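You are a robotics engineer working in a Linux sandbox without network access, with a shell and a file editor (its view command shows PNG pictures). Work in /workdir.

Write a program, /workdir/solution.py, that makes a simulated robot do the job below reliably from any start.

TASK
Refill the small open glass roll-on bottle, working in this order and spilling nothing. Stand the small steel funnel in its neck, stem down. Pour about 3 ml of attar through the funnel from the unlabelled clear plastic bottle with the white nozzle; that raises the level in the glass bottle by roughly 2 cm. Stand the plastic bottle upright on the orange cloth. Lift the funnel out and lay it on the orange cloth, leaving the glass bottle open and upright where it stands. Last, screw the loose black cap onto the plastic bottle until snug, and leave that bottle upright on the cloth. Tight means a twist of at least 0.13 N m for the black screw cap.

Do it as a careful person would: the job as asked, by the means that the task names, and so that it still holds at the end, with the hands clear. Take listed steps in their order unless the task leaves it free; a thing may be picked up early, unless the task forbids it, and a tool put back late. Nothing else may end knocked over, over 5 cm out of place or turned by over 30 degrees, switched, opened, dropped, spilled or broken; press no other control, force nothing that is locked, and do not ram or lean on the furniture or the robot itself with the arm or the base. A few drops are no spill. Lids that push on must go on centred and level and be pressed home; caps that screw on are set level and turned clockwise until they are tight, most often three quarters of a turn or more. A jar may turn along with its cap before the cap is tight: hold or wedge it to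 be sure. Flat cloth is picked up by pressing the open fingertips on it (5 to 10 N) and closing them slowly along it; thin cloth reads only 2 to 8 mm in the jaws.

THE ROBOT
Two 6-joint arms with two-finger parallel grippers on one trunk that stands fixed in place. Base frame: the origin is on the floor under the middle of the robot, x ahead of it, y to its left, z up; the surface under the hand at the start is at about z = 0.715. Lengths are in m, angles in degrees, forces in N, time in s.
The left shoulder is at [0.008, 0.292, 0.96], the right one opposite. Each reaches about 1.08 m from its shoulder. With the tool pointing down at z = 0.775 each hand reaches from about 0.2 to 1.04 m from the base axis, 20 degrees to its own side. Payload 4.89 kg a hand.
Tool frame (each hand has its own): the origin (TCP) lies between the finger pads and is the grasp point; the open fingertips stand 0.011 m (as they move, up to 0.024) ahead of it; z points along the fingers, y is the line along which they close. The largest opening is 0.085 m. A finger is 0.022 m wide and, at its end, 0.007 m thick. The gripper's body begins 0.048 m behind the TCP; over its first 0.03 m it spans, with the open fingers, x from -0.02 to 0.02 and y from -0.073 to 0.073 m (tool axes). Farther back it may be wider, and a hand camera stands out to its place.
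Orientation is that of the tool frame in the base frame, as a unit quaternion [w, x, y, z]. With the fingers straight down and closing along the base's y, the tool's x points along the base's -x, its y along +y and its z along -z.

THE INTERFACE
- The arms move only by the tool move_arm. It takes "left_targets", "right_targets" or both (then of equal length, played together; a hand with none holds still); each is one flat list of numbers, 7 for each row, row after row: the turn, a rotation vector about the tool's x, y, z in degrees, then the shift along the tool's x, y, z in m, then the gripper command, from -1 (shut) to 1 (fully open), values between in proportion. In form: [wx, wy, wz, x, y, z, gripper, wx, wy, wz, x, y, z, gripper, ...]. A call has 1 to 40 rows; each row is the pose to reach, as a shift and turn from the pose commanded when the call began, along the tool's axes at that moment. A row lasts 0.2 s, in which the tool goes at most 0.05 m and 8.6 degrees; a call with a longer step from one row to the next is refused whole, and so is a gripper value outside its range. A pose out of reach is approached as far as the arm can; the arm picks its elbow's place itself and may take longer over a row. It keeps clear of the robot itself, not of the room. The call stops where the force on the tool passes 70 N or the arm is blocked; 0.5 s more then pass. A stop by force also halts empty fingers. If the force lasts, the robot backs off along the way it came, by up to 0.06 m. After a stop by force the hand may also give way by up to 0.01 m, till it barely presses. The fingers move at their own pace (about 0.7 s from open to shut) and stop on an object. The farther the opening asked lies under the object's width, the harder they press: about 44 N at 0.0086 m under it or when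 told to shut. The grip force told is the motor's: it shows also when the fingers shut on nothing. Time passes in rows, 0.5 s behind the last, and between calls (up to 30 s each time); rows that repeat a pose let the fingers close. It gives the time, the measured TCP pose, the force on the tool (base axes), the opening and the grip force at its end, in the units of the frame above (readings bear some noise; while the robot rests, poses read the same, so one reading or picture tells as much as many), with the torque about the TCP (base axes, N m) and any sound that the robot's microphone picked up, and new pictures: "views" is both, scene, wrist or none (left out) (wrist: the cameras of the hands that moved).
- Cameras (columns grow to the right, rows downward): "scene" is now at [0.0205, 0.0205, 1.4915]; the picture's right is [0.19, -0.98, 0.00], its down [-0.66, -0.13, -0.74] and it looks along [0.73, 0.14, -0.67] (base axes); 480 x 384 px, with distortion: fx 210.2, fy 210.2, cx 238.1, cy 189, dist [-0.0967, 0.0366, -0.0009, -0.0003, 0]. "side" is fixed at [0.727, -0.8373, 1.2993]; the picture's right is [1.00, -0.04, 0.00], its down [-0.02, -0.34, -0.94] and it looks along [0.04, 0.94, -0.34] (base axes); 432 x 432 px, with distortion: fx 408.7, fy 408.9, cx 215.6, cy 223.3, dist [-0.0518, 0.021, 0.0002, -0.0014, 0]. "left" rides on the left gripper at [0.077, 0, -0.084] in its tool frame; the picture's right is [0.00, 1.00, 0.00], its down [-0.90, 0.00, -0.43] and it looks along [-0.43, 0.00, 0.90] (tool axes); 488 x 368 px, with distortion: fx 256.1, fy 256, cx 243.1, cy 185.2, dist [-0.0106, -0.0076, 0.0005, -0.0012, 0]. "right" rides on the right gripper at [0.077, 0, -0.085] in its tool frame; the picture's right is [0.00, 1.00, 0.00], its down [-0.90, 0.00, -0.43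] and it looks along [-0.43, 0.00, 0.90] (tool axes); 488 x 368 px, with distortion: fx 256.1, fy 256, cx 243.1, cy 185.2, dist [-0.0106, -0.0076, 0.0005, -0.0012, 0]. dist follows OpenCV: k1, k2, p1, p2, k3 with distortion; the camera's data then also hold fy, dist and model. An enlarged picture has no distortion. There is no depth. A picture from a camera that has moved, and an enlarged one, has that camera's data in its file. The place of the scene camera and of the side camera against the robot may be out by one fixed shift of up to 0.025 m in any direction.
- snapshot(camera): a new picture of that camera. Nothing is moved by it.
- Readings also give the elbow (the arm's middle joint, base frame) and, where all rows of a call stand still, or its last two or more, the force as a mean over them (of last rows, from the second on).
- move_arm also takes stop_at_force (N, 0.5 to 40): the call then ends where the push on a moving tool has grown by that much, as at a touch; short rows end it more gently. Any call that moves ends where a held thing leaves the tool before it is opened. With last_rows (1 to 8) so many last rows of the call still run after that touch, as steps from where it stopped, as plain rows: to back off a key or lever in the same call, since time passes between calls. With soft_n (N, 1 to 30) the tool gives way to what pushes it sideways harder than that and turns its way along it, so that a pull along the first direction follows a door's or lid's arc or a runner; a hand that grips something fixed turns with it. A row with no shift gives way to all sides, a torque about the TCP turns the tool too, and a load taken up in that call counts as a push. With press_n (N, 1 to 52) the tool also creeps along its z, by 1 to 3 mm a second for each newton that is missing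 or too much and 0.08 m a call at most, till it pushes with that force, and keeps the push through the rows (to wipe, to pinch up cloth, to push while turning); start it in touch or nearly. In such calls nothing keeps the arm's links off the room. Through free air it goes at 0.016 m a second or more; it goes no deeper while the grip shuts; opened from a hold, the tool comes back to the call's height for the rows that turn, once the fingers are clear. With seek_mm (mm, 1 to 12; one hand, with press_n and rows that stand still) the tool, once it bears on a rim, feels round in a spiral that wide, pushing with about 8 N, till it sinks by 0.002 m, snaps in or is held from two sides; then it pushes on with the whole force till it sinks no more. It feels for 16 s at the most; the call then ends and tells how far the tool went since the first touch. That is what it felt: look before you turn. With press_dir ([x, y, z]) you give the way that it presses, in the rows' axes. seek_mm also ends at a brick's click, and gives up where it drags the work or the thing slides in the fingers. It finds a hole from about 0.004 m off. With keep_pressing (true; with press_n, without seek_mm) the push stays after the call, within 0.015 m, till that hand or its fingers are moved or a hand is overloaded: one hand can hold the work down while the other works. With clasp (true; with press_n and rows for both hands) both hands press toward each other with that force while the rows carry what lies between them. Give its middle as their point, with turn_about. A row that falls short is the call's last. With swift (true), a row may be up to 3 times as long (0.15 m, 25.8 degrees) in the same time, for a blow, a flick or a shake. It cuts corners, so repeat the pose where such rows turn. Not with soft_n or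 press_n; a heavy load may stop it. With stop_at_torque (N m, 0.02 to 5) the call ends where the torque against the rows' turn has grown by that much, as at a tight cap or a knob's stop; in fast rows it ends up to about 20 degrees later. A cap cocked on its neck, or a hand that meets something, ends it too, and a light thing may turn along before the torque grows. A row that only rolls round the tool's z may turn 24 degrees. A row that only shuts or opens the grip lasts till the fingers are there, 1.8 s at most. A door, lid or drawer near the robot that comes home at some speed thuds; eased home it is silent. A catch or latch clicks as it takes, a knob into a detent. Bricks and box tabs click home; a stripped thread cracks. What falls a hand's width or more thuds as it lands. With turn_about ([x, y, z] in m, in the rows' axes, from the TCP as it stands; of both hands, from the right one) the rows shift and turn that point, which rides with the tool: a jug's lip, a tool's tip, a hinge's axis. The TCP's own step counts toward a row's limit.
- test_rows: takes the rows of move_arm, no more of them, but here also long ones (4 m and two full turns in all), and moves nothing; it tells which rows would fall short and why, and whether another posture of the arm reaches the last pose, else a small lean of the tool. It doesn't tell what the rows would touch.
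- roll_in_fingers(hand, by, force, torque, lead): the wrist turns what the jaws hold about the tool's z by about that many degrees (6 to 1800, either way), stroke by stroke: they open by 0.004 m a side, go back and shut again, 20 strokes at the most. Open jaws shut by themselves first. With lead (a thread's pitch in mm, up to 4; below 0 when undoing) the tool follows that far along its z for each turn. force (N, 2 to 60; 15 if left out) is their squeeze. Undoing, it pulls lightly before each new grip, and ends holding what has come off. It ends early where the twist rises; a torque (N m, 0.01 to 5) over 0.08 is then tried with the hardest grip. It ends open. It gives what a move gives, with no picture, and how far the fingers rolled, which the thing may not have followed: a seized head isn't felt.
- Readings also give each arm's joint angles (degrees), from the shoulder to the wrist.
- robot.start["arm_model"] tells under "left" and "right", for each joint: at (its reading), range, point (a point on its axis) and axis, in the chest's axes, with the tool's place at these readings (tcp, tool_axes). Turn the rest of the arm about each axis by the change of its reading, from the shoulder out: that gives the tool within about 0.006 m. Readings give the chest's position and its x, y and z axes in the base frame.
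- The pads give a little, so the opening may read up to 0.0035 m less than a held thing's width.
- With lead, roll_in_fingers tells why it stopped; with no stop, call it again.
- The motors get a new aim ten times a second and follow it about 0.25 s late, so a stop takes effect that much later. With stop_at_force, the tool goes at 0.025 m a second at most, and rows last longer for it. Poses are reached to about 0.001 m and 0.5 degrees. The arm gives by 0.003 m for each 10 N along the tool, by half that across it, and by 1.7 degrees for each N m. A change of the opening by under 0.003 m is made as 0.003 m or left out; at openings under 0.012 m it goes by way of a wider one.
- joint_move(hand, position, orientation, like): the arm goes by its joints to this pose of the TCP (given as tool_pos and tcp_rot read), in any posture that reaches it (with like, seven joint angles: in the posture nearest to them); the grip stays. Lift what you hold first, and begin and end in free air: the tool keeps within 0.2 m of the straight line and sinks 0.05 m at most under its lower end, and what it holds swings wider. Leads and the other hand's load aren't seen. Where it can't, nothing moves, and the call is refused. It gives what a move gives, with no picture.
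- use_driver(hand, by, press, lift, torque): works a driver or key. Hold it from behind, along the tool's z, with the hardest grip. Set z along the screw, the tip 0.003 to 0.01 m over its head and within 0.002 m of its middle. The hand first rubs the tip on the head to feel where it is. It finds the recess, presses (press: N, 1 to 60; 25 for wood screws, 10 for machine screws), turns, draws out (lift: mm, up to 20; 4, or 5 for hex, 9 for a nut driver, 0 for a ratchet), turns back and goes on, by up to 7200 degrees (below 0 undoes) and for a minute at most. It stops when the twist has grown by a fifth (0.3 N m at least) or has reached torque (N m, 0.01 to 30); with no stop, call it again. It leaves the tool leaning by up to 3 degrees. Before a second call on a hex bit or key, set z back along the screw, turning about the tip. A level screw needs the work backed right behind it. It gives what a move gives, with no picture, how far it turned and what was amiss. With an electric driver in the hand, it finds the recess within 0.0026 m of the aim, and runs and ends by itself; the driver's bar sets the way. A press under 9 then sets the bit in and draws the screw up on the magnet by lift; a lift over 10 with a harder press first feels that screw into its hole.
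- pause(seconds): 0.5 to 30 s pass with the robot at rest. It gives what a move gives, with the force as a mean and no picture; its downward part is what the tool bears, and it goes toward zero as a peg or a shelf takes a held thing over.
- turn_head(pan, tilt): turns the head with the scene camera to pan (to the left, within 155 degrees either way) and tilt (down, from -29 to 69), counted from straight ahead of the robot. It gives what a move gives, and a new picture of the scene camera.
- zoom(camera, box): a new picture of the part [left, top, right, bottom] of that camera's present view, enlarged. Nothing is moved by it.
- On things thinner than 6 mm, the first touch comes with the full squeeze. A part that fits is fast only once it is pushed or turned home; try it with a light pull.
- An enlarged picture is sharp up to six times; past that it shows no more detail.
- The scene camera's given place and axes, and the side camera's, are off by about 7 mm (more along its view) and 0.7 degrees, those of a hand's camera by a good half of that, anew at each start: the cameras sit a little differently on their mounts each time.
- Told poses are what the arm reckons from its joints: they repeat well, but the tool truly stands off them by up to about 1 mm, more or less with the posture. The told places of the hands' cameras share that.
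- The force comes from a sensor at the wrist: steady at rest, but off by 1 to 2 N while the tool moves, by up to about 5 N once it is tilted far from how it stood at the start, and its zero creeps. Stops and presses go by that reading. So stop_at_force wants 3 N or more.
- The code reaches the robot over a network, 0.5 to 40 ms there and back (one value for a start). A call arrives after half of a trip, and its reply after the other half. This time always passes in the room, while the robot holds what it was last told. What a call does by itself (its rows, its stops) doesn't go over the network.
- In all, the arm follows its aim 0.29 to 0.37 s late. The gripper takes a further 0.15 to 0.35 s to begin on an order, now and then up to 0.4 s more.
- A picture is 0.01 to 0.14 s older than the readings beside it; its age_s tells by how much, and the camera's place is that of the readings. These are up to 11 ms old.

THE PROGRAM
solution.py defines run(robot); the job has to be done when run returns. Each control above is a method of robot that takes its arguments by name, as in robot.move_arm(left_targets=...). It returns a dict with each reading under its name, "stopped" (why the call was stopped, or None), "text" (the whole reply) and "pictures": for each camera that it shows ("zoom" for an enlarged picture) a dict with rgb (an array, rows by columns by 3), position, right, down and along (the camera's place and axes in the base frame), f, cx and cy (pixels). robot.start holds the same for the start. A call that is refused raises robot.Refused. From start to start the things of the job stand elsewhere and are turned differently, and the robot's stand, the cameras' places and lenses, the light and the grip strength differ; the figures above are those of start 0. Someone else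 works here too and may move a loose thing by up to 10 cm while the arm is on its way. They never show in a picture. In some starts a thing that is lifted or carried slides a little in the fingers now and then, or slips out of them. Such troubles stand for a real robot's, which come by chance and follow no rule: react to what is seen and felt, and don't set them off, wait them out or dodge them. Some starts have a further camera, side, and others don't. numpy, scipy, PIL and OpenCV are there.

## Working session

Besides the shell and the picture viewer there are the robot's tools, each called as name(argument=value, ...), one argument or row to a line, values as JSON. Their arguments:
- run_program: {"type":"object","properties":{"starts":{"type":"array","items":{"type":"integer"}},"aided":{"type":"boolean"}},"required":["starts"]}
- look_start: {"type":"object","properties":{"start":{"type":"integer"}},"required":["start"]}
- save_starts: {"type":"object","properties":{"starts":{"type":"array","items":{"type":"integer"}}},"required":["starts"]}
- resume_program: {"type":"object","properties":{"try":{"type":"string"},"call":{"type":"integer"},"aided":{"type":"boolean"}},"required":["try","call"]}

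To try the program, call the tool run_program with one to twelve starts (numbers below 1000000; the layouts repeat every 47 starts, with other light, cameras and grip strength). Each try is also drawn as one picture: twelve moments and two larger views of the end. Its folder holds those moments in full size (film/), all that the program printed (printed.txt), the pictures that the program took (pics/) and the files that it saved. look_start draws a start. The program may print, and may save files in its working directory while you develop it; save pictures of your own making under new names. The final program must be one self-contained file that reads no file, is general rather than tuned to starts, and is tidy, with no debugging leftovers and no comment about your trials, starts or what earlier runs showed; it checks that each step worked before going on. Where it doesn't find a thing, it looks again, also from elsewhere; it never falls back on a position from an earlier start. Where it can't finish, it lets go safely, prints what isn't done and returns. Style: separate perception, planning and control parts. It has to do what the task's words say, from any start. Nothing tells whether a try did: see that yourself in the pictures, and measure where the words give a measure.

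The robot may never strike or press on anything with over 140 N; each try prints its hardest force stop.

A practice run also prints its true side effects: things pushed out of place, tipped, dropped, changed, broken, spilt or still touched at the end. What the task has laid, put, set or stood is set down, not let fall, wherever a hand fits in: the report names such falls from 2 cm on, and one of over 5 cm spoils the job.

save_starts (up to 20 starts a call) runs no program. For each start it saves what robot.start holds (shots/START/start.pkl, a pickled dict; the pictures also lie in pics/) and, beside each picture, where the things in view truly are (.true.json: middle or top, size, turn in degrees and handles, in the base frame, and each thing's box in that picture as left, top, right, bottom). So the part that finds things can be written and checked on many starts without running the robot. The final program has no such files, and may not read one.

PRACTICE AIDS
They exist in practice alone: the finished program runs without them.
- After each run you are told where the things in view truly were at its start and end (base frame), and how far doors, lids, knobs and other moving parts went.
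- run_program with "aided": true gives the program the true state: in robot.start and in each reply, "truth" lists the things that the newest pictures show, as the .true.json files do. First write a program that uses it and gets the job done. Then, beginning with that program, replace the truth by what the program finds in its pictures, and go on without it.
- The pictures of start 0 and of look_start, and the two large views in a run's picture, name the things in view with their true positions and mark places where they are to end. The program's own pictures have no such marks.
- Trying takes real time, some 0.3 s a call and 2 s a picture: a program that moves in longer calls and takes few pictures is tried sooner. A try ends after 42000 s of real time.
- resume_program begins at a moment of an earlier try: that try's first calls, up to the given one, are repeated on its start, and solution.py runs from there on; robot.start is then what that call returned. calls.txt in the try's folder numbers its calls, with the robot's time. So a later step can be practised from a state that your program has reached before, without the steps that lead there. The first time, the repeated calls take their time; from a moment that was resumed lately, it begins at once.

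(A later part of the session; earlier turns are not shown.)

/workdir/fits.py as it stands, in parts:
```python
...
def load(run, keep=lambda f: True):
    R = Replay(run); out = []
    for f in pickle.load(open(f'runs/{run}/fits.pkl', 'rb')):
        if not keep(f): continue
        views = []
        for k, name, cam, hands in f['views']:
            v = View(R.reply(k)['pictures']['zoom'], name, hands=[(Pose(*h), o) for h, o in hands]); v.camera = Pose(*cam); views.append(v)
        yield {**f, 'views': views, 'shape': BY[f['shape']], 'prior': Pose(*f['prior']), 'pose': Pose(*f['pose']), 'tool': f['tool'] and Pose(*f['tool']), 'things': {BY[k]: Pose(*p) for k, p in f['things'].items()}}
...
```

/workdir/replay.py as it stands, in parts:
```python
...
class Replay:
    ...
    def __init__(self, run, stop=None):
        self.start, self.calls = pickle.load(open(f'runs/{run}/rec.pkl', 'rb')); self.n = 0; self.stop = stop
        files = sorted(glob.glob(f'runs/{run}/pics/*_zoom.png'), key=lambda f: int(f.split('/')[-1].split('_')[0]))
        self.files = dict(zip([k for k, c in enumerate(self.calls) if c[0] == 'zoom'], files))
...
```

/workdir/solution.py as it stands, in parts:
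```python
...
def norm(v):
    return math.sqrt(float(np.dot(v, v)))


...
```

run_program(
  starts=[968717,402792,561561,825703,54060,726492,392937,89276,250963,183758,581992,731834],
  aided=false,
)

```text
start 968717: the program ran to its end; ended at 763 s after 462 calls; force stops 0; side effects: none; picture: runs/045_start968717/film.png
truly, at the start (base frame, m): small steel funnel middle [0.981, -0.125, 0.865], turned 48.0 degrees; roll-on bottle middle [0.918, -0.121, 0.878], turned -180.0 degrees; cloth-covered stand middle [0.971, -0.037, 0.78], turned -90.0 degrees; plain plastic bottle middle [1.005, 0.009, 0.891], turned -51.0 degrees; orange cloth top [0.975, -0.045, 0.845], turned -90.0 degrees
truly, at the end (base frame, m): small steel funnel middle [1.032, -0.153, 0.857], turned -113.0 degrees; roll-on bottle middle [0.918, -0.121, 0.878], turned -180.0 degrees; cloth-covered stand middle [0.971, -0.037, 0.78], turned -90.0 degrees; plain plastic bottle middle [0.909, 0.071, 0.891], turned -54.0 degrees; orange cloth top [0.975, -0.045, 0.845], turned -90.0 degrees; black screw cap middle [0.87, 0.33, 0.808], turned -87.0 degrees; black screw cap middle [0.9, 0.42, 0.808], turned -88.0 degrees; black screw cap middle [0.87, 0.51, 0.808], turned -90.0 degrees; black screw cap middle [0.909, 0.071, 0.939], turned -177.0 degrees; gold cap middle [0.7, 0.352, 0.73], turned -90.0 degrees; gold cap middle [0.69, 0.381, 0.73], turned -90.0 degrees; gold cap middle [0.675, 0.36, 0.73], turned -90.0 degrees; gold cap middle [0.66, 0.381, 0.73], turned -90.0 degrees; gold cap middle [0.65, 0.352, 0.73], turned -90.0 degrees; white nozzle middle [0.909, 0.071, 0.937], turned -54.0 degrees; steel cap dish middle [0.675, 0.36, 0.723], turned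 -90.0 degrees
truly, parts that move: syringe plunger slides from 0 (shut) to 58 (open) mm: -0 at the start, -0 to -0 on the way, -0 at the end; atomiser button slides from 0 (shut) to 6 (open) mm: -0 at the start, -0 to -0 on the way, -0 at the end; oil pump slides from 0 (shut) to 13 (open) mm: -0 at the start, -0 to -0 on the way, -0 at the end
Done: the level rose by 19.0 mm, and the cap was tightened to 0.26 N m.

start 402792: the program ran to its end; ended at 632 s after 367 calls; force stops 0; side effects: none; picture: runs/045_start402792/film.png
truly, at the start (base frame, m): small steel funnel middle [1.028, -0.051, 0.865], turned 47.0 degrees; roll-on bottle middle [0.852, 0.024, 0.878], turned 179.0 degrees; cloth-covered stand middle [0.921, -0.037, 0.78], turned -90.0 degrees; plain plastic bottle middle [0.869, 0.087, 0.891], turned -7.0 degrees; orange cloth top [0.925, -0.045, 0.845], turned -90.0 degrees
truly, at the end (base frame, m): small steel funnel middle [0.979, -0.143, 0.857], turned -89.0 degrees; roll-on bottle middle [0.852, 0.024, 0.878], turned 179.0 degrees; cloth-covered stand middle [0.921, -0.037, 0.78], turned -90.0 degrees; plain plastic bottle middle [0.858, -0.115, 0.891], turned 17.0 degrees; orange cloth top [0.925, -0.045, 0.845], turned -90.0 degrees; black screw cap middle [0.82, 0.33, 0.808], turned -87.0 degrees; black screw cap middle [0.85, 0.42, 0.808], turned -88.0 degrees; black screw cap middle [0.82, 0.51, 0.808], turned -90.0 degrees; attar stock bottle middle [0.82, 0.33, 0.761], turned -87.0 degrees; gold cap middle [0.65, 0.352, 0.73], turned -90.0 degrees; gold cap middle [0.64, 0.381, 0.73], turned -90.0 degrees; gold cap middle [0.625, 0.36, 0.73], turned -90.0 degrees; gold cap middle [0.61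, 0.381, 0.73], turned -90.0 degrees; gold cap middle [0.6, 0.352, 0.73], turned -90.0 degrees; attar stock bottle middle [0.85, 0.42, 0.761], turned -88.0 degrees; steel cap dish middle [0.625, 0.36, 0.723], turned -90.0 degrees
truly, parts that move: syringe plunger slides from 0 (shut) to 58 (open) mm: -0 at the start, -0 to -0 on the way, -0 at the end; atomiser button slides from 0 (shut) to 6 (open) mm: -0 at the start, -0 to -0 on the way, -0 at the end
Done: the level rose by 19.6 mm, and the cap was tightened to 0.22 N m.

start 561561: the program ran to its end; ended at 643 s after 392 calls; force stops 0; side effects: none; picture: runs/045_start561561/film.png
truly, at the start (base frame, m): small steel funnel middle [0.969, 0.105, 0.865], turned 93.0 degrees; roll-on bottle middle [0.838, 0.032, 0.878], turned -99.0 degrees; cloth-covered stand middle [0.921, 0.063, 0.78], turned -90.0 degrees; plain plastic bottle middle [0.912, 0.198, 0.891], turned 100.0 degrees; orange cloth top [0.925, 0.055, 0.845], turned -90.0 degrees
truly, at the end (base frame, m): small steel funnel middle [0.899, -0.014, 0.857], turned -28.0 degrees; roll-on bottle middle [0.838, 0.032, 0.878], turned -99.0 degrees; cloth-covered stand middle [0.921, 0.063, 0.78], turned -90.0 degrees; plain plastic bottle middle [0.851, 0.183, 0.891], turned 103.0 degrees; orange cloth top [0.925, 0.055, 0.845], turned -90.0 degrees; atomiser button middle [0.84, -0.34, 0.813], slid to -0.0 (shut 0.0, open 0.006); oil pump middle [0.976, -0.465, 0.904], slid to -0.0 (shut 0.0, open 0.013); small glass beaker middle [0.64, -0.33, 0.744], turned -90.0 degrees; rose water atomiser middle [0.84, -0.34, 0.758], turned -90.0 degrees; black screw cap middle [0.851, 0.183, 0.939], turned -152.0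 degrees; white nozzle middle [0.851, 0.183, 0.937], turned 103.0 degrees; sponge middle [0.66, -0.445, 0.728]
truly, parts that move: syringe plunger slides from 0 (shut) to 58 (open) mm: -0 at the start, -0 to -0 on the way, -0 at the end; oil pump slides from 0 (shut) to 13 (open) mm: -0 at the start, -0 to -0 on the way, -0 at the end; atomiser button slides from 0 (shut) to 6 (open) mm: -0 at the start, -0 to -0 on the way, -0 at the end
Done: the level rose by 19.0 mm, and the cap was tightened to 0.22 N m.

start 825703: the program ran to its end; ended at 599 s after 362 calls; force stops 0; side effects: none; picture: runs/045_start825703/film.png
truly, at the start (base frame, m): small steel funnel middle [0.927, -0.054, 0.865], turned -47.0 degrees; roll-on bottle middle [0.805, 0.044, 0.878], turned -84.0 degrees; cloth-covered stand middle [0.871, 0.013, 0.78], turned -90.0 degrees; plain plastic bottle middle [0.911, 0.144, 0.891], turned -1.0 degrees; orange cloth top [0.875, 0.005, 0.845], turned -90.0 degrees
truly, at the end (base frame, m): small steel funnel middle [0.925, 0.075, 0.857], turned 139.0 degrees; roll-on bottle middle [0.805, 0.044, 0.878], turned -84.0 degrees; cloth-covered stand middle [0.871, 0.013, 0.78], turned -90.0 degrees; plain plastic bottle middle [0.808, -0.088, 0.891], turned -15.0 degrees; orange cloth top [0.875, 0.005, 0.845], turned -90.0 degrees; black screw cap middle [0.77, 0.38, 0.808], turned -87.0 degrees; black screw cap middle [0.8, 0.47, 0.808], turned -88.0 degrees; black screw cap middle [0.77, 0.56, 0.808], turned -90.0 degrees; attar stock bottle middle [0.77, 0.38, 0.761], turned -87.0 degrees; attar stock bottle middle [0.8, 0.47, 0.761], turned -88.0 degrees; gold cap middle [0.6, 0.402, 0.73], turned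 -90.0 degrees; gold cap middle [0.59, 0.431, 0.73], turned -90.0 degrees; gold cap middle [0.575, 0.41, 0.73], turned -90.0 degrees; roller plug middle [0.587, 0.323, 0.725], turned 81.0 degrees; roller plug middle [0.596, 0.299, 0.725], turned 14.0 degrees; atomiser button middle [0.79, -0.39, 0.813], slid to -0.0 (shut 0.0, open 0.006)
truly, parts that move: atomiser button slides from 0 (shut) to 6 (open) mm: -0 at the start, -0 to -0 on the way, -0 at the end; syringe plunger slides from 0 (shut) to 58 (open) mm: -0 at the start, -0 to -0 on the way, -0 at the end; oil pump slides from 0 (shut) to 13 (open) mm: -0 at the start, -0 to -0 on the way, -0 at the end
Done: the level rose by 18.6 mm, and the cap was tightened to 0.24 N m.

start 54060: the program ran to its end; ended at 626 s after 363 calls; force stops 0; side effects: none; picture: runs/045_start54060/film.png
truly, at the start (base frame, m): small steel funnel middle [0.839, -0.09, 0.865], turned -117.0 degrees; roll-on bottle middle [0.849, 0.119, 0.878], turned 73.0 degrees; cloth-covered stand middle [0.921, 0.063, 0.78], turned -90.0 degrees; plain plastic bottle middle [0.9, 0.22, 0.89], turned -107.0 degrees; orange cloth top [0.925, 0.055, 0.845], turned -90.0 degrees; roller plug middle [0.605, 0.35, 0.725], turned 107.0 degrees
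truly, at the end (base frame, m): small steel funnel middle [0.975, 0.123, 0.857], turned 89.0 degrees; roll-on bottle middle [0.849, 0.119, 0.878], turned 72.0 degrees; cloth-covered stand middle [0.921, 0.063, 0.78], turned -90.0 degrees; plain plastic bottle middle [0.854, -0.016, 0.891], turned -108.0 degrees; orange cloth top [0.925, 0.055, 0.845], turned -90.0 degrees; atomiser button middle [0.84, -0.34, 0.813], slid to -0.0 (shut 0.0, open 0.006); oil pump middle [0.976, -0.465, 0.904], slid to -0.0 (shut 0.0, open 0.013); small glass beaker middle [0.64, -0.33, 0.744], turned -90.0 degrees; rose water atomiser middle [0.84, -0.34, 0.758], turned -90.0 degrees; sponge middle [0.66, -0.445, 0.728]; black screw cap middle [0.854, -0.016, 0.939], turned -149.0 degrees; white nozzle middle [0.854, -0.016, 0.937], turned -108.0 degrees
truly, parts that move: syringe plunger slides from 0 (shut) to 58 (open) mm: -0 at the start, -0 to -0 on the way, -0 at the end; atomiser button slides from 0 (shut) to 6 (open) mm: -0 at the start, -0 to -0 on the way, -0 at the end; oil pump slides from 0 (shut) to 13 (open) mm: -0 at the start, -0 to -0 on the way, -0 at the end
Done: the level rose by 19.6 mm, and the cap was tightened to 0.24 N m.

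start 726492: the program ran to its end; ended at 619 s after 370 calls; force stops 0; side effects: none; picture: runs/045_start726492/film.png
truly, at the start (base frame, m): small steel funnel middle [0.951, -0.204, 0.865], turned 60.0 degrees; roll-on bottle middle [0.871, -0.049, 0.878], turned -119.0 degrees; cloth-covered stand middle [0.921, -0.037, 0.78], turned -90.0 degrees; plain plastic bottle middle [0.944, 0.061, 0.891], turned 79.0 degrees; orange cloth top [0.925, -0.045, 0.845], turned -90.0 degrees
truly, at the end (base frame, m): small steel funnel middle [0.948, 0.068, 0.857], turned -63.0 degrees; roll-on bottle middle [0.871, -0.049, 0.878], turned -119.0 degrees; cloth-covered stand middle [0.921, -0.037, 0.78], turned -90.0 degrees; plain plastic bottle middle [0.867, -0.142, 0.891], turned 125.0 degrees; orange cloth top [0.925, -0.045, 0.845], turned -90.0 degrees; black screw cap middle [0.82, 0.33, 0.808], turned -87.0 degrees; black screw cap middle [0.85, 0.42, 0.808], turned -88.0 degrees; black screw cap middle [0.82, 0.51, 0.808], turned -90.0 degrees; attar stock bottle middle [0.82, 0.33, 0.761], turned -87.0 degrees; gold cap middle [0.65, 0.352, 0.73], turned -90.0 degrees; gold cap middle [0.64, 0.381, 0.73], turned -90.0 degrees; gold cap middle [0.625, 0.36, 0.73], turned -90.0 degrees; gold cap middle [0.61, 0.381, 0.73], turned -90.0 degrees; gold cap middle [0.6, 0.352, 0.73], turned -90.0 degrees; attar stock bottle middle [0.85, 0.42, 0.761], turned -88.0 degrees; steel cap dish middle [0.625, 0.36, 0.723], turned -90.0 degrees
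truly, parts that move: syringe plunger slides from 0 (shut) to 58 (open) mm: -0 at the start, -0 to -0 on the way, -0 at the end; atomiser button slides from 0 (shut) to 6 (open) mm: -0 at the start, -0 to -0 on the way, -0 at the end; oil pump slides from 0 (shut) to 13 (open) mm: -0 at the start, -0 to -0 on the way, -0 at the end
Done: the level rose by 18.6 mm, and the cap was tightened to 0.27 N m.

start 392937: the program ran to its end; ended at 740 s after 448 calls; force stops 0; side effects: none; picture: runs/045_start392937/film.png
truly, at the start (base frame, m): small steel funnel middle [0.933, -0.195, 0.865], turned -139.0 degrees; roll-on bottle middle [0.864, -0.112, 0.878], turned 153.0 degrees; cloth-covered stand middle [0.921, -0.037, 0.78], turned -90.0 degrees; plain plastic bottle middle [0.896, 0.077, 0.891], turned -55.0 degrees; orange cloth top [0.925, -0.045, 0.845], turned -90.0 degrees
truly, at the end (base frame, m): small steel funnel middle [0.948, -0.127, 0.857], turned 47.0 degrees; roll-on bottle middle [0.864, -0.112, 0.878], turned 153.0 degrees; cloth-covered stand middle [0.921, -0.037, 0.78], turned -90.0 degrees; plain plastic bottle middle [0.855, 0.068, 0.891], turned -38.0 degrees; orange cloth top [0.925, -0.045, 0.845], turned -90.0 degrees; black screw cap middle [0.82, 0.33, 0.808], turned -87.0 degrees; black screw cap middle [0.85, 0.42, 0.808], turned -88.0 degrees; black screw cap middle [0.82, 0.51, 0.808], turned -90.0 degrees; black screw cap middle [0.855, 0.068, 0.939], turned 173.0 degrees; white nozzle middle [0.855, 0.068, 0.937], turned -38.0 degrees; attar stock bottle middle [0.82, 0.33, 0.761], turned -87.0 degrees; gold cap middle [0.65, 0.352, 0.73], turned -90.0 degrees; gold cap middle [0.64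, 0.381, 0.73], turned -90.0 degrees; gold cap middle [0.625, 0.36, 0.73], turned -90.0 degrees; gold cap middle [0.61, 0.381, 0.73], turned -90.0 degrees; gold cap middle [0.6, 0.352, 0.73], turned -90.0 degrees
truly, parts that move: syringe plunger slides from 0 (shut) to 58 (open) mm: -0 at the start, -0 to -0 on the way, -0 at the end; atomiser button slides from 0 (shut) to 6 (open) mm: -0 at the start, -0 to -0 on the way, -0 at the end
Done: the level rose by 19.2 mm, and the cap was tightened to 0.22 N m.

start 89276: the program ran to its end; ended at 599 s after 363 calls; force stops 0; side effects: none; picture: runs/045_start89276/film.png
truly, at the start (base frame, m): small steel funnel middle [0.892, -0.169, 0.865], turned -122.0 degrees; roll-on bottle middle [0.858, -0.092, 0.878], turned 145.0 degrees; cloth-covered stand middle [0.921, -0.037, 0.78], turned -90.0 degrees; plain plastic bottle middle [0.967, 0.074, 0.891], turned -96.0 degrees; orange cloth top [0.925, -0.045, 0.845], turned -90.0 degrees
truly, at the end (base frame, m): small steel funnel middle [0.934, -0.123, 0.857], turned 124.0 degrees; roll-on bottle middle [0.858, -0.092, 0.878], turned 145.0 degrees; cloth-covered stand middle [0.921, -0.037, 0.78], turned -90.0 degrees; plain plastic bottle middle [0.849, 0.074, 0.891], turned -84.0 degrees; orange cloth top [0.925, -0.045, 0.845], turned -90.0 degrees; atomiser button middle [0.84, -0.44, 0.813], slid to -0.0 (shut 0.0, open 0.006); small glass beaker middle [0.64, -0.43, 0.744], turned -90.0 degrees; oil pump middle [0.976, -0.565, 0.904], slid to -0.0 (shut 0.0, open 0.013); rose water atomiser middle [0.84, -0.44, 0.758], turned -90.0 degrees; tester card middle [0.63, -0.29, 0.715], turned -95.0 degrees
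truly, parts that move: syringe plunger slides from 0 (shut) to 58 (open) mm: -0 at the start, -0 to -0 on the way, -0 at the end; atomiser button slides from 0 (shut) to 6 (open) mm: -0 at the start, -0 to -0 on the way, -0 at the end; oil pump slides from 0 (shut) to 13 (open) mm: -0 at the start, -0 to -0 on the way, -0 at the end
Done: the level rose by 20.0 mm, and the cap was tightened to 0.25 N m.

start 250963: the program ran to its end; ended at 704 s after 426 calls; force stops 0; side effects: none; picture: runs/045_start250963/film.png
truly, at the start (base frame, m): small steel funnel middle [1.016, -0.148, 0.865], turned -96.0 degrees; roll-on bottle middle [0.84, -0.025, 0.878], turned 44.0 degrees; cloth-covered stand middle [0.921, 0.013, 0.78], turned -90.0 degrees; plain plastic bottle middle [0.901, 0.163, 0.891], turned 71.0 degrees; orange cloth top [0.925, 0.005, 0.845], turned -90.0 degrees; small glass beaker middle [0.64, -0.38, 0.744], turned -90.0 degrees
truly, at the end (base frame, m): small steel funnel middle [0.953, -0.083, 0.857], turned 141.0 degrees; roll-on bottle middle [0.84, -0.025, 0.878], turned 45.0 degrees; cloth-covered stand middle [0.921, 0.013, 0.78], turned -90.0 degrees; plain plastic bottle middle [0.858, 0.108, 0.891], turned 68.0 degrees; orange cloth top [0.925, 0.005, 0.845], turned -90.0 degrees; black screw cap middle [0.82, 0.38, 0.808], turned -87.0 degrees; black screw cap middle [0.858, 0.108, 0.939], turned 165.0 degrees; white nozzle middle [0.858, 0.108, 0.937], turned 68.0 degrees; black screw cap middle [0.85, 0.47, 0.808], turned -88.0 degrees; black screw cap middle [0.82, 0.56, 0.808], turned -90.0 degrees; attar stock bottle middle [0.82, 0.38, 0.761], turned -87.0 degrees; gold cap middle [0.65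, 0.402, 0.73], turned -90.0 degrees; gold cap middle [0.625, 0.41, 0.73], turned -90.0 degrees; gold cap middle [0.64, 0.431, 0.73], turned -90.0 degrees; roller plug middle [0.637, 0.323, 0.725], turned 81.0 degrees; gold cap middle [0.6, 0.402, 0.73], turned -90.0 degrees
truly, parts that move: syringe plunger slides from 0 (shut) to 58 (open) mm: -0 at the start, -0 to -0 on the way, -0 at the end; atomiser button slides from 0 (shut) to 6 (open) mm: -0 at the start, -0 to -0 on the way, -0 at the end; oil pump slides from 0 (shut) to 13 (open) mm: -0 at the start, -0 to -0 on the way, -0 at the end
Done: the level rose by 18.4 mm, and the cap was tightened to 0.31 N m.

start 183758: the program ran to its end; ended at 649 s after 381 calls; force stops 0; side effects: none; picture: runs/045_start183758/film.png
truly, at the start (base frame, m): small steel funnel middle [1.011, 0.065, 0.865], turned -61.0 degrees; roll-on bottle middle [0.836, 0.012, 0.878], turned -88.0 degrees; cloth-covered stand middle [0.921, 0.063, 0.78], turned -90.0 degrees; plain plastic bottle middle [0.88, 0.173, 0.891], turned -128.0 degrees; orange cloth top [0.925, 0.055, 0.845], turned -90.0 degrees
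truly, at the end (base frame, m): small steel funnel middle [0.916, -0.019, 0.857], turned 66.0 degrees; roll-on bottle middle [0.836, 0.012, 0.878], turned -88.0 degrees; cloth-covered stand middle [0.921, 0.063, 0.78], turned -90.0 degrees; plain plastic bottle middle [0.855, 0.165, 0.891], turned -134.0 degrees; orange cloth top [0.925, 0.055, 0.845], turned -90.0 degrees; atomiser button middle [0.84, -0.34, 0.813], slid to -0.0 (shut 0.0, open 0.006); oil pump middle [0.976, -0.465, 0.904], slid to -0.0 (shut 0.0, open 0.013); small glass beaker middle [0.64, -0.33, 0.744], turned -90.0 degrees; rose water atomiser middle [0.84, -0.34, 0.758], turned -90.0 degrees; sponge middle [0.66, -0.445, 0.728]; black screw cap middle [0.855, 0.165, 0.939], turned -172.0 degrees; white nozzle middle [0.855, 0.165, 0.937], turned -134.0 degrees
truly, parts that move: syringe plunger slides from 0 (shut) to 58 (open) mm: -0 at the start, -0 to -0 on the way, -0 at the end; atomiser button slides from 0 (shut) to 6 (open) mm: -0 at the start, -0 to -0 on the way, -0 at the end; oil pump slides from 0 (shut) to 13 (open) mm: -0 at the start, -0 to -0 on the way, -0 at the end
Done: the level rose by 18.6 mm, and the cap was tightened to 0.30 N m.

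start 581992: the program ran to its end; ended at 618 s after 367 calls; force stops 0; side effects: none; picture: runs/045_start581992/film.png
truly, at the start (base frame, m): small steel funnel middle [1.01, -0.101, 0.865], turned -95.0 degrees; roll-on bottle middle [0.846, -0.011, 0.878], turned 157.0 degrees; cloth-covered stand middle [0.921, -0.037, 0.78], turned -90.0 degrees; plain plastic bottle middle [0.954, 0.124, 0.89], turned -69.0 degrees; orange cloth top [0.925, -0.045, 0.845], turned -90.0 degrees
truly, at the end (base frame, m): small steel funnel middle [0.983, 0.023, 0.857], turned 121.0 degrees; roll-on bottle middle [0.846, -0.011, 0.878], turned 158.0 degrees; cloth-covered stand middle [0.921, -0.037, 0.78], turned -90.0 degrees; plain plastic bottle middle [0.862, -0.147, 0.891], turned -75.0 degrees; orange cloth top [0.925, -0.045, 0.845], turned -90.0 degrees; black screw cap middle [0.82, 0.33, 0.808], turned -87.0 degrees; black screw cap middle [0.85, 0.42, 0.808], turned -88.0 degrees; black screw cap middle [0.82, 0.51, 0.808], turned -90.0 degrees; attar stock bottle middle [0.82, 0.33, 0.761], turned -87.0 degrees; gold cap middle [0.65, 0.352, 0.73], turned -90.0 degrees; gold cap middle [0.64, 0.381, 0.73], turned -90.0 degrees; gold cap middle [0.625, 0.36, 0.73], turned -90.0 degrees; gold cap middle [0.61, 0.381, 0.73], turned -90.0 degrees; gold cap middle [0.6, 0.352, 0.73], turned -90.0 degrees; attar stock bottle middle [0.85, 0.42, 0.761], turned -88.0 degrees; steel cap dish middle [0.625, 0.36, 0.723], turned -90.0 degrees
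truly, parts that move: syringe plunger slides from 0 (shut) to 58 (open) mm: -0 at the start, -0 to -0 on the way, -0 at the end; atomiser button slides from 0 (shut) to 6 (open) mm: -0 at the start, -0 to -0 on the way, -0 at the end; oil pump slides from 0 (shut) to 13 (open) mm: -0 at the start, -0 to -0 on the way, -0 at the end
Done: the level rose by 20.4 mm, and the cap was tightened to 0.24 N m.

start 731834: the program ran to its end; ended at 662 s after 396 calls; force stops 0; side effects: none; picture: runs/045_start731834/film.png
truly, at the start (base frame, m): small steel funnel middle [0.946, -0.147, 0.865], turned 86.0 degrees; roll-on bottle middle [0.895, -0.001, 0.878], turned 61.0 degrees; cloth-covered stand middle [0.921, 0.013, 0.78], turned -90.0 degrees; plain plastic bottle middle [0.922, 0.12, 0.891], turned 44.0 degrees; orange cloth top [0.925, 0.005, 0.845], turned -90.0 degrees
truly, at the end (base frame, m): small steel funnel middle [0.956, 0.107, 0.857], turned -144.0 degrees; roll-on bottle middle [0.895, -0.001, 0.878], turned 61.0 degrees; cloth-covered stand middle [0.921, 0.013, 0.78], turned -90.0 degrees; plain plastic bottle middle [0.859, -0.092, 0.891], turned 68.0 degrees; orange cloth top [0.925, 0.005, 0.845], turned -90.0 degrees; atomiser button middle [0.84, -0.39, 0.813], slid to -0.0 (shut 0.0, open 0.006); black screw cap middle [0.859, -0.092, 0.939], turned -131.0 degrees; white nozzle middle [0.859, -0.092, 0.937], turned 68.0 degrees; oil pump middle [0.976, -0.515, 0.904], slid to -0.0 (shut 0.0, open 0.013); small glass beaker middle [0.64, -0.38, 0.744], turned -90.0 degrees; rose water atomiser middle [0.84, -0.39, 0.758], turned -90.0 degrees; sponge middle [0.66, -0.495, 0.728]; tester card middle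 [0.63, -0.24, 0.715], turned -95.0 degrees
truly, parts that move: syringe plunger slides from 0 (shut) to 58 (open) mm: -0 at the start, -0 to -0 on the way, -0 at the end; atomiser button slides from 0 (shut) to 6 (open) mm: -0 at the start, -0 to -0 on the way, -0 at the end; oil pump slides from 0 (shut) to 13 (open) mm: -0 at the start, -0 to -0 on the way, -0 at the end
Done: the level rose by 18.4 mm, and the cap was tightened to 0.24 N m.
```

```bash
cd /workdir; md5sum solution.py; python - <<'P'
import glob,cv2,json,numpy as np
tiles=[]
for d in sorted(glob.glob('/workdir/runs/045_start*')):
    calls=[l.split()[-1] for l in open(d+'/calls.txt') if l.split() and l.split()[0].isdigit()]
    fs=sorted(glob.glob(d+'/pics/*_zoom.png'),key=lambda f:int(f.split('/')[-1].split('_')[0]))
    zooms=[k for k,c in enumerate(calls) if c=='zoom']; assert len(zooms)==len(fs),(d,len(zooms),len(fs))
    lv=[f for k,f in zip(zooms,fs) if calls[k-1]=='pause']
    pair=[]
    for f in (lv[0],lv[-1]):
        im=cv2.imread(f); c=json.load(open(f[:-3]+'json'))
        up=np.array([c['right'][2],c['down'][2]]); a=np.degrees(np.arctan2(up[0],-up[1]))
        h,w=im.shape[:2]; M=cv2.getRotationMatrix2D((w/2,h/2),a,1); M[:,2]+=(90-w/2,180-h/2)
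        pair.append(cv2.warpAffine(im,M,(180,360)))
    t=np.hstack(pair+[np.zeros((360,6,3),np.uint8)]); cv2.putText(t,d.split('start')[1],(4,16),0,.55,(255,255,255),2); tiles.append(t)
cv2.imwrite('/workdir/v/levels045.png',np.vstack([np.hstack(tiles[k:k+4]) for k in range(0,12,4)]))
P
ls runs/045_start89276/film
```

```text
e66544749ab915cb3f4a81ef74ee4dba  solution.py
00_0s.png
01_26s.png
02_72s.png
03_93s.png
04_132s.png
05_169s.png
06_213s.png
07_269s.png
08_338s.png
09_398s.png
10_494s.png
11_599s.png
```

View /workdir/v/levels045.png

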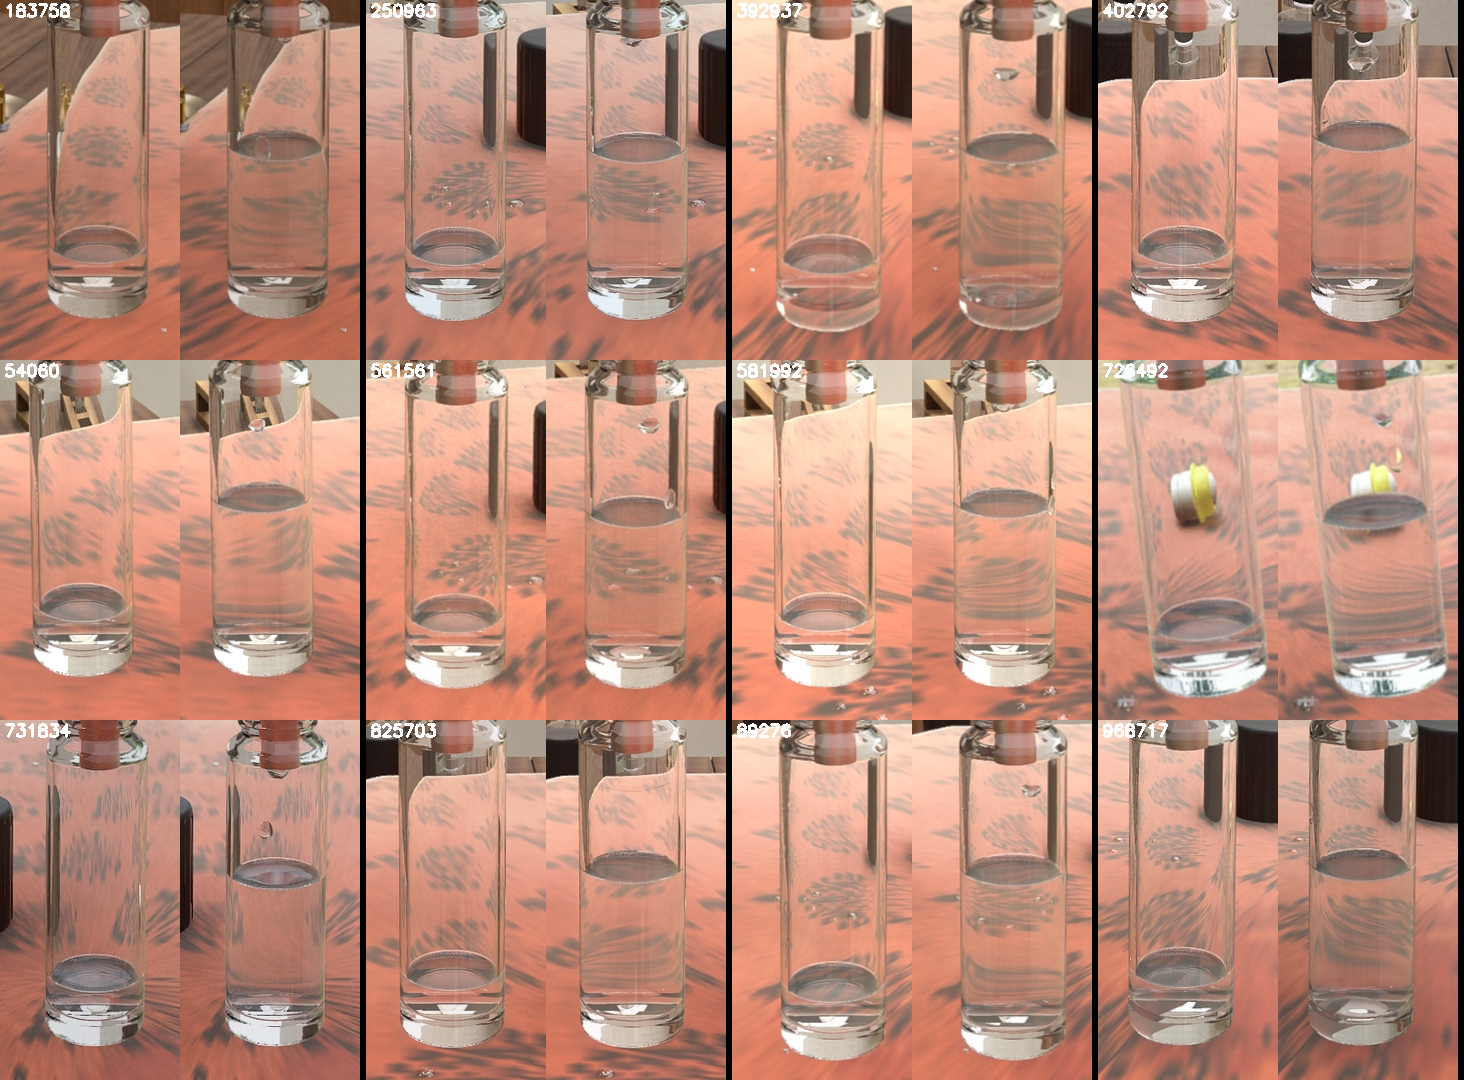

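```bash
cd /workdir && python - <<'P'
import glob,cv2,json,numpy as np
E={968717:((1.032,-.153),(.918,-.121),(.909,.071)),402792:((.979,-.143),(.852,.024),(.858,-.115)),561561:((.899,-.014),(.838,.032),(.851,.183)),825703:((.925,.075),(.805,.044),(.808,-.088)),
54060:((.975,.123),(.849,.119),(.854,-.016)),726492:((.948,.068),(.871,-.049),(.867,-.142)),392937:((.948,-.127),(.864,-.112),(.855,.068)),89276:((.934,-.123),(.858,-.092),(.849,.074)),
250963:((.953,-.083),(.84,-.025),(.858,.108)),183758:((.916,-.019),(.836,.012),(.855,.165)),581992:((.983,.023),(.846,-.011),(.862,-.147)),731834:((.956,.107),(.895,-.001),(.859,-.092))}
tiles=[]
for s,P in E.items():
    fs=sorted(glob.glob(f'/workdir/runs/045_start{s}/pics/*_zoom.png'),key=lambda f:int(f.split('/')[-1].split('_')[0]))[-12:]
    row=[]
    for xy,z,size in zip(P,(.857,.878,.9),(.07,.09,.13)):
        best=None
        for f in fs:
            c=json.load(open(f[:-3]+'json')); v=np.array([*xy,z])-c['position']; d=v@c['along']
            u,w=c['cx']+c['f']*(v@c['right'])/d,c['cy']+c['f']*(v@c['down'])/d; r=c['f']*size/2/d
            m=min(min(u,488-u,w,368-w)/r,.9)-abs(v[2])/np.linalg.norm(v)*.5
            if best is None or m>best[0]: best=(m,f,u,w,r,c)
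        _,f,u,w,r,c=best; a=np.degrees(np.arctan2(c['right'][2],-c['down'][2]))
        M=cv2.getRotationMatrix2D((u,w),a,90/r); M[:,2]+=(75-u,90-w); row.append(cv2.warpAffine(cv2.imread(f),M,(150,180)))
    t=np.hstack(row+[np.zeros((180,8,3),np.uint8)]); cv2.putText(t,str(s),(4,16),0,.55,(255,255,255),2); tiles.append(t)
cv2.imwrite('/workdir/v/ends045.png',np.vstack([np.hstack(tiles[k:k+3]) for k in range(0,12,3)]))
P
cat runs/045_*/printed.txt | grep -vc '^Done'; cat src/*.py | cmp - solution.py && echo same
```

```text
0
same
```

View /workdir/v/ends045.png

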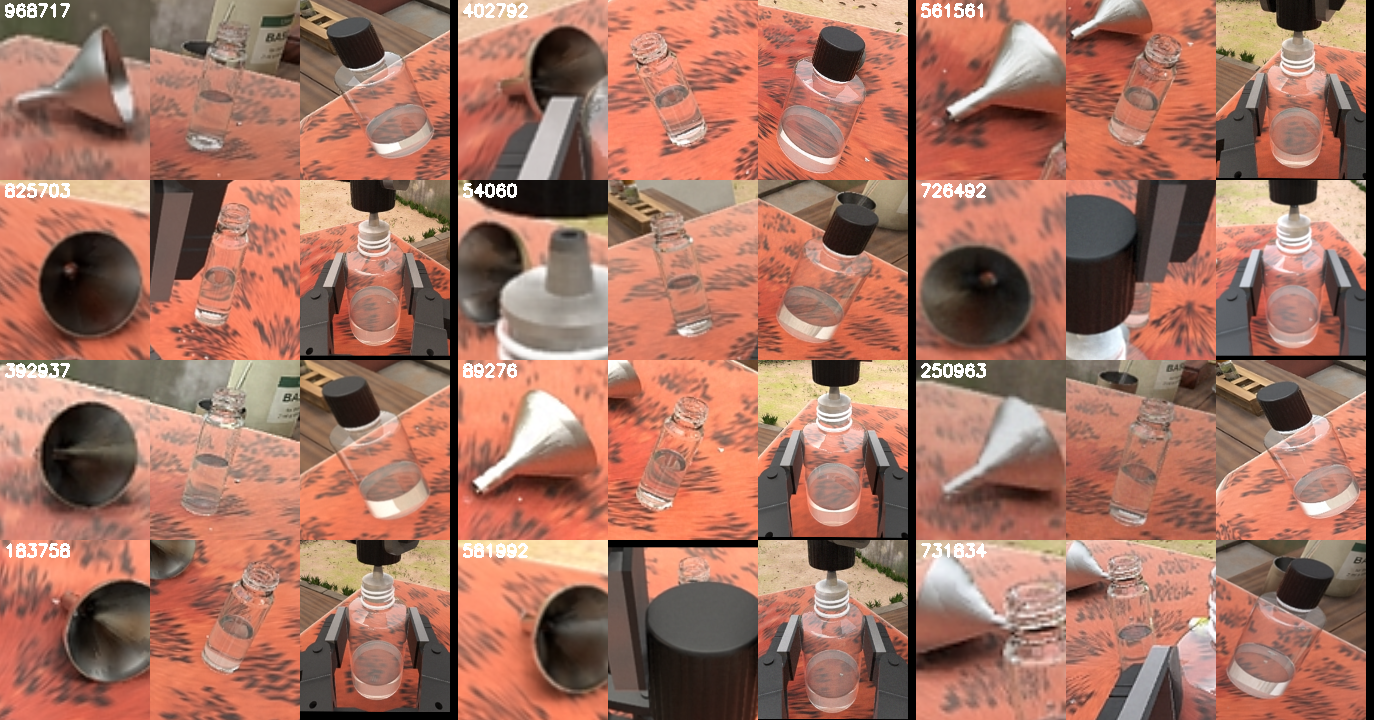

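```bash
cd /workdir && python - <<'P'
import glob,cv2,json,numpy as np
E={968717:((1.032,-.153),(.918,-.121),(.909,.071)),402792:((.979,-.143),(.852,.024),(.858,-.115)),561561:((.899,-.014),(.838,.032),(.851,.183)),825703:((.925,.075),(.805,.044),(.808,-.088)),
54060:((.975,.123),(.849,.119),(.854,-.016)),726492:((.948,.068),(.871,-.049),(.867,-.142)),392937:((.948,-.127),(.864,-.112),(.855,.068)),89276:((.934,-.123),(.858,-.092),(.849,.074)),
250963:((.953,-.083),(.84,-.025),(.858,.108)),183758:((.916,-.019),(.836,.012),(.855,.165)),581992:((.983,.023),(.846,-.011),(.862,-.147)),731834:((.956,.107),(.895,-.001),(.859,-.092))}
tiles=[]
for s,P in E.items():
    d0=f'/workdir/runs/045_start{s}'
    calls=[l.split()[-1] for l in open(d0+'/calls.txt') if l.split() and l.split()[0].isdigit()]
    n=calls[max(k for k,c in enumerate(calls) if c=='pause'):].count('zoom')
    fs=sorted(glob.glob(d0+'/pics/*_zoom.png'),key=lambda f:int(f.split('/')[-1].split('_')[0]))[-n:]
    row=[]
    for xy,z,size in zip(P,(.857,.878,.9),(.07,.09,.13)):
        best=None
        for f in fs:
            c=json.load(open(f[:-3]+'json')); v=np.array([*xy,z])-c['position']; d=v@c['along']
            u,w=c['cx']+c['f']*(v@c['right'])/d,c['cy']+c['f']*(v@c['down'])/d; r=c['f']*size/2/d
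            m=min(min(u,488-u,w,368-w)/r,.9)-abs(v[2])/np.linalg.norm(v)*.5
            if best is None or m>best[0]: best=(m,f,u,w,r,c,v)
        _,f,u,w,r,c,v=best; q=v+[0,0,.01]; d=q@c['along']
        a=np.degrees(np.arctan2(c['cx']+c['f']*(q@c['right'])/d-u,w-c['cy']-c['f']*(q@c['down'])/d))
        M=cv2.getRotationMatrix2D((u,w),a,90/r); M[:,2]+=(75-u,90-w); row.append(cv2.warpAffine(cv2.imread(f),M,(150,180)))
    t=np.hstack(row+[np.zeros((180,8,3),np.uint8)]); cv2.putText(t,str(s),(4,16),0,.55,(255,255,255),2); tiles.append(t)
cv2.imwrite('/workdir/v/ends045b.png',np.vstack([np.hstack(tiles[k:k+3]) for k in range(0,12,3)]))
P
```

```text
(no output)
```

View /workdir/v/ends045b.png

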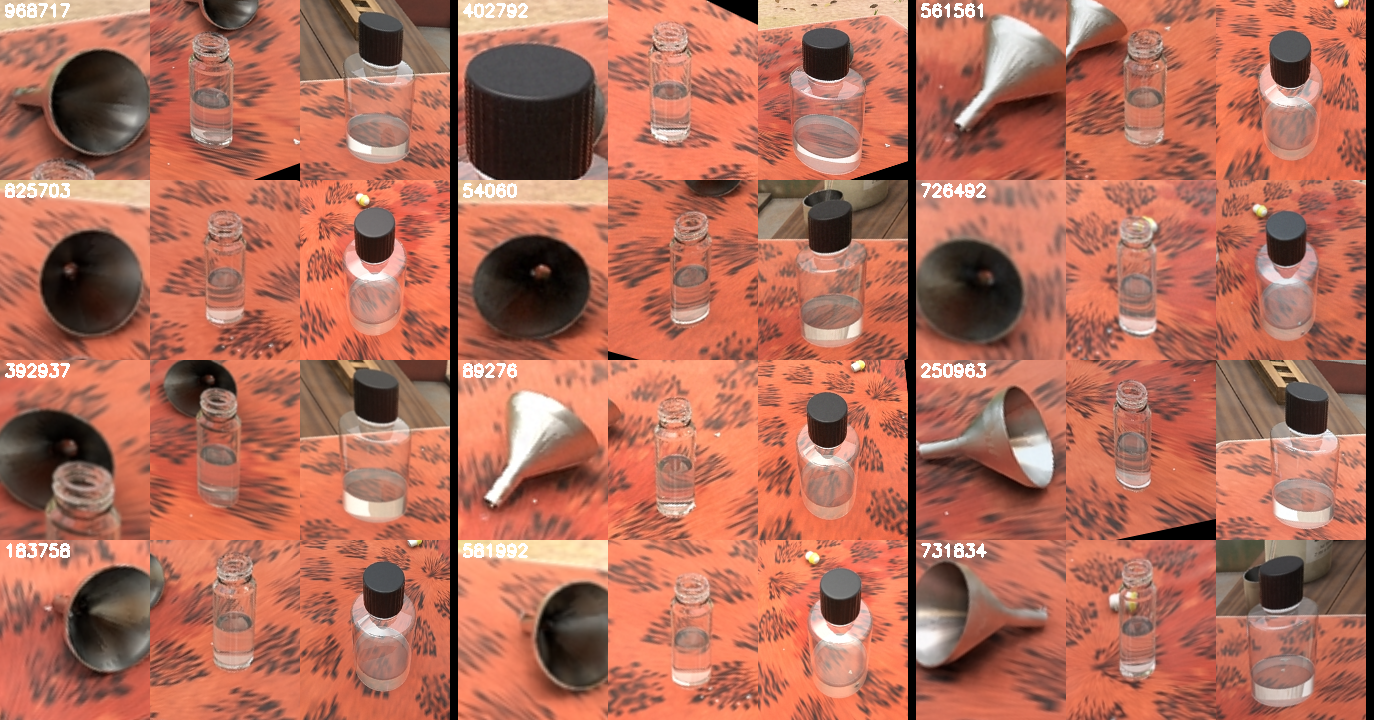

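```bash
cd /workdir && md5sum solution.py && wc -l solution.py && python3 -c "import ast;t=ast.parse(open('solution.py').read());print('run defined:',any(getattr(n,'name','')=='run' for n in t.body))" && (grep -nE "open\(|np\.load|imread|pickle|truth" solution.py || echo "no file reads, no use of truth")
```

```text
e66544749ab915cb3f4a81ef74ee4dba  solution.py
1940 solution.py
run defined: True
no file reads, no use of truth
```

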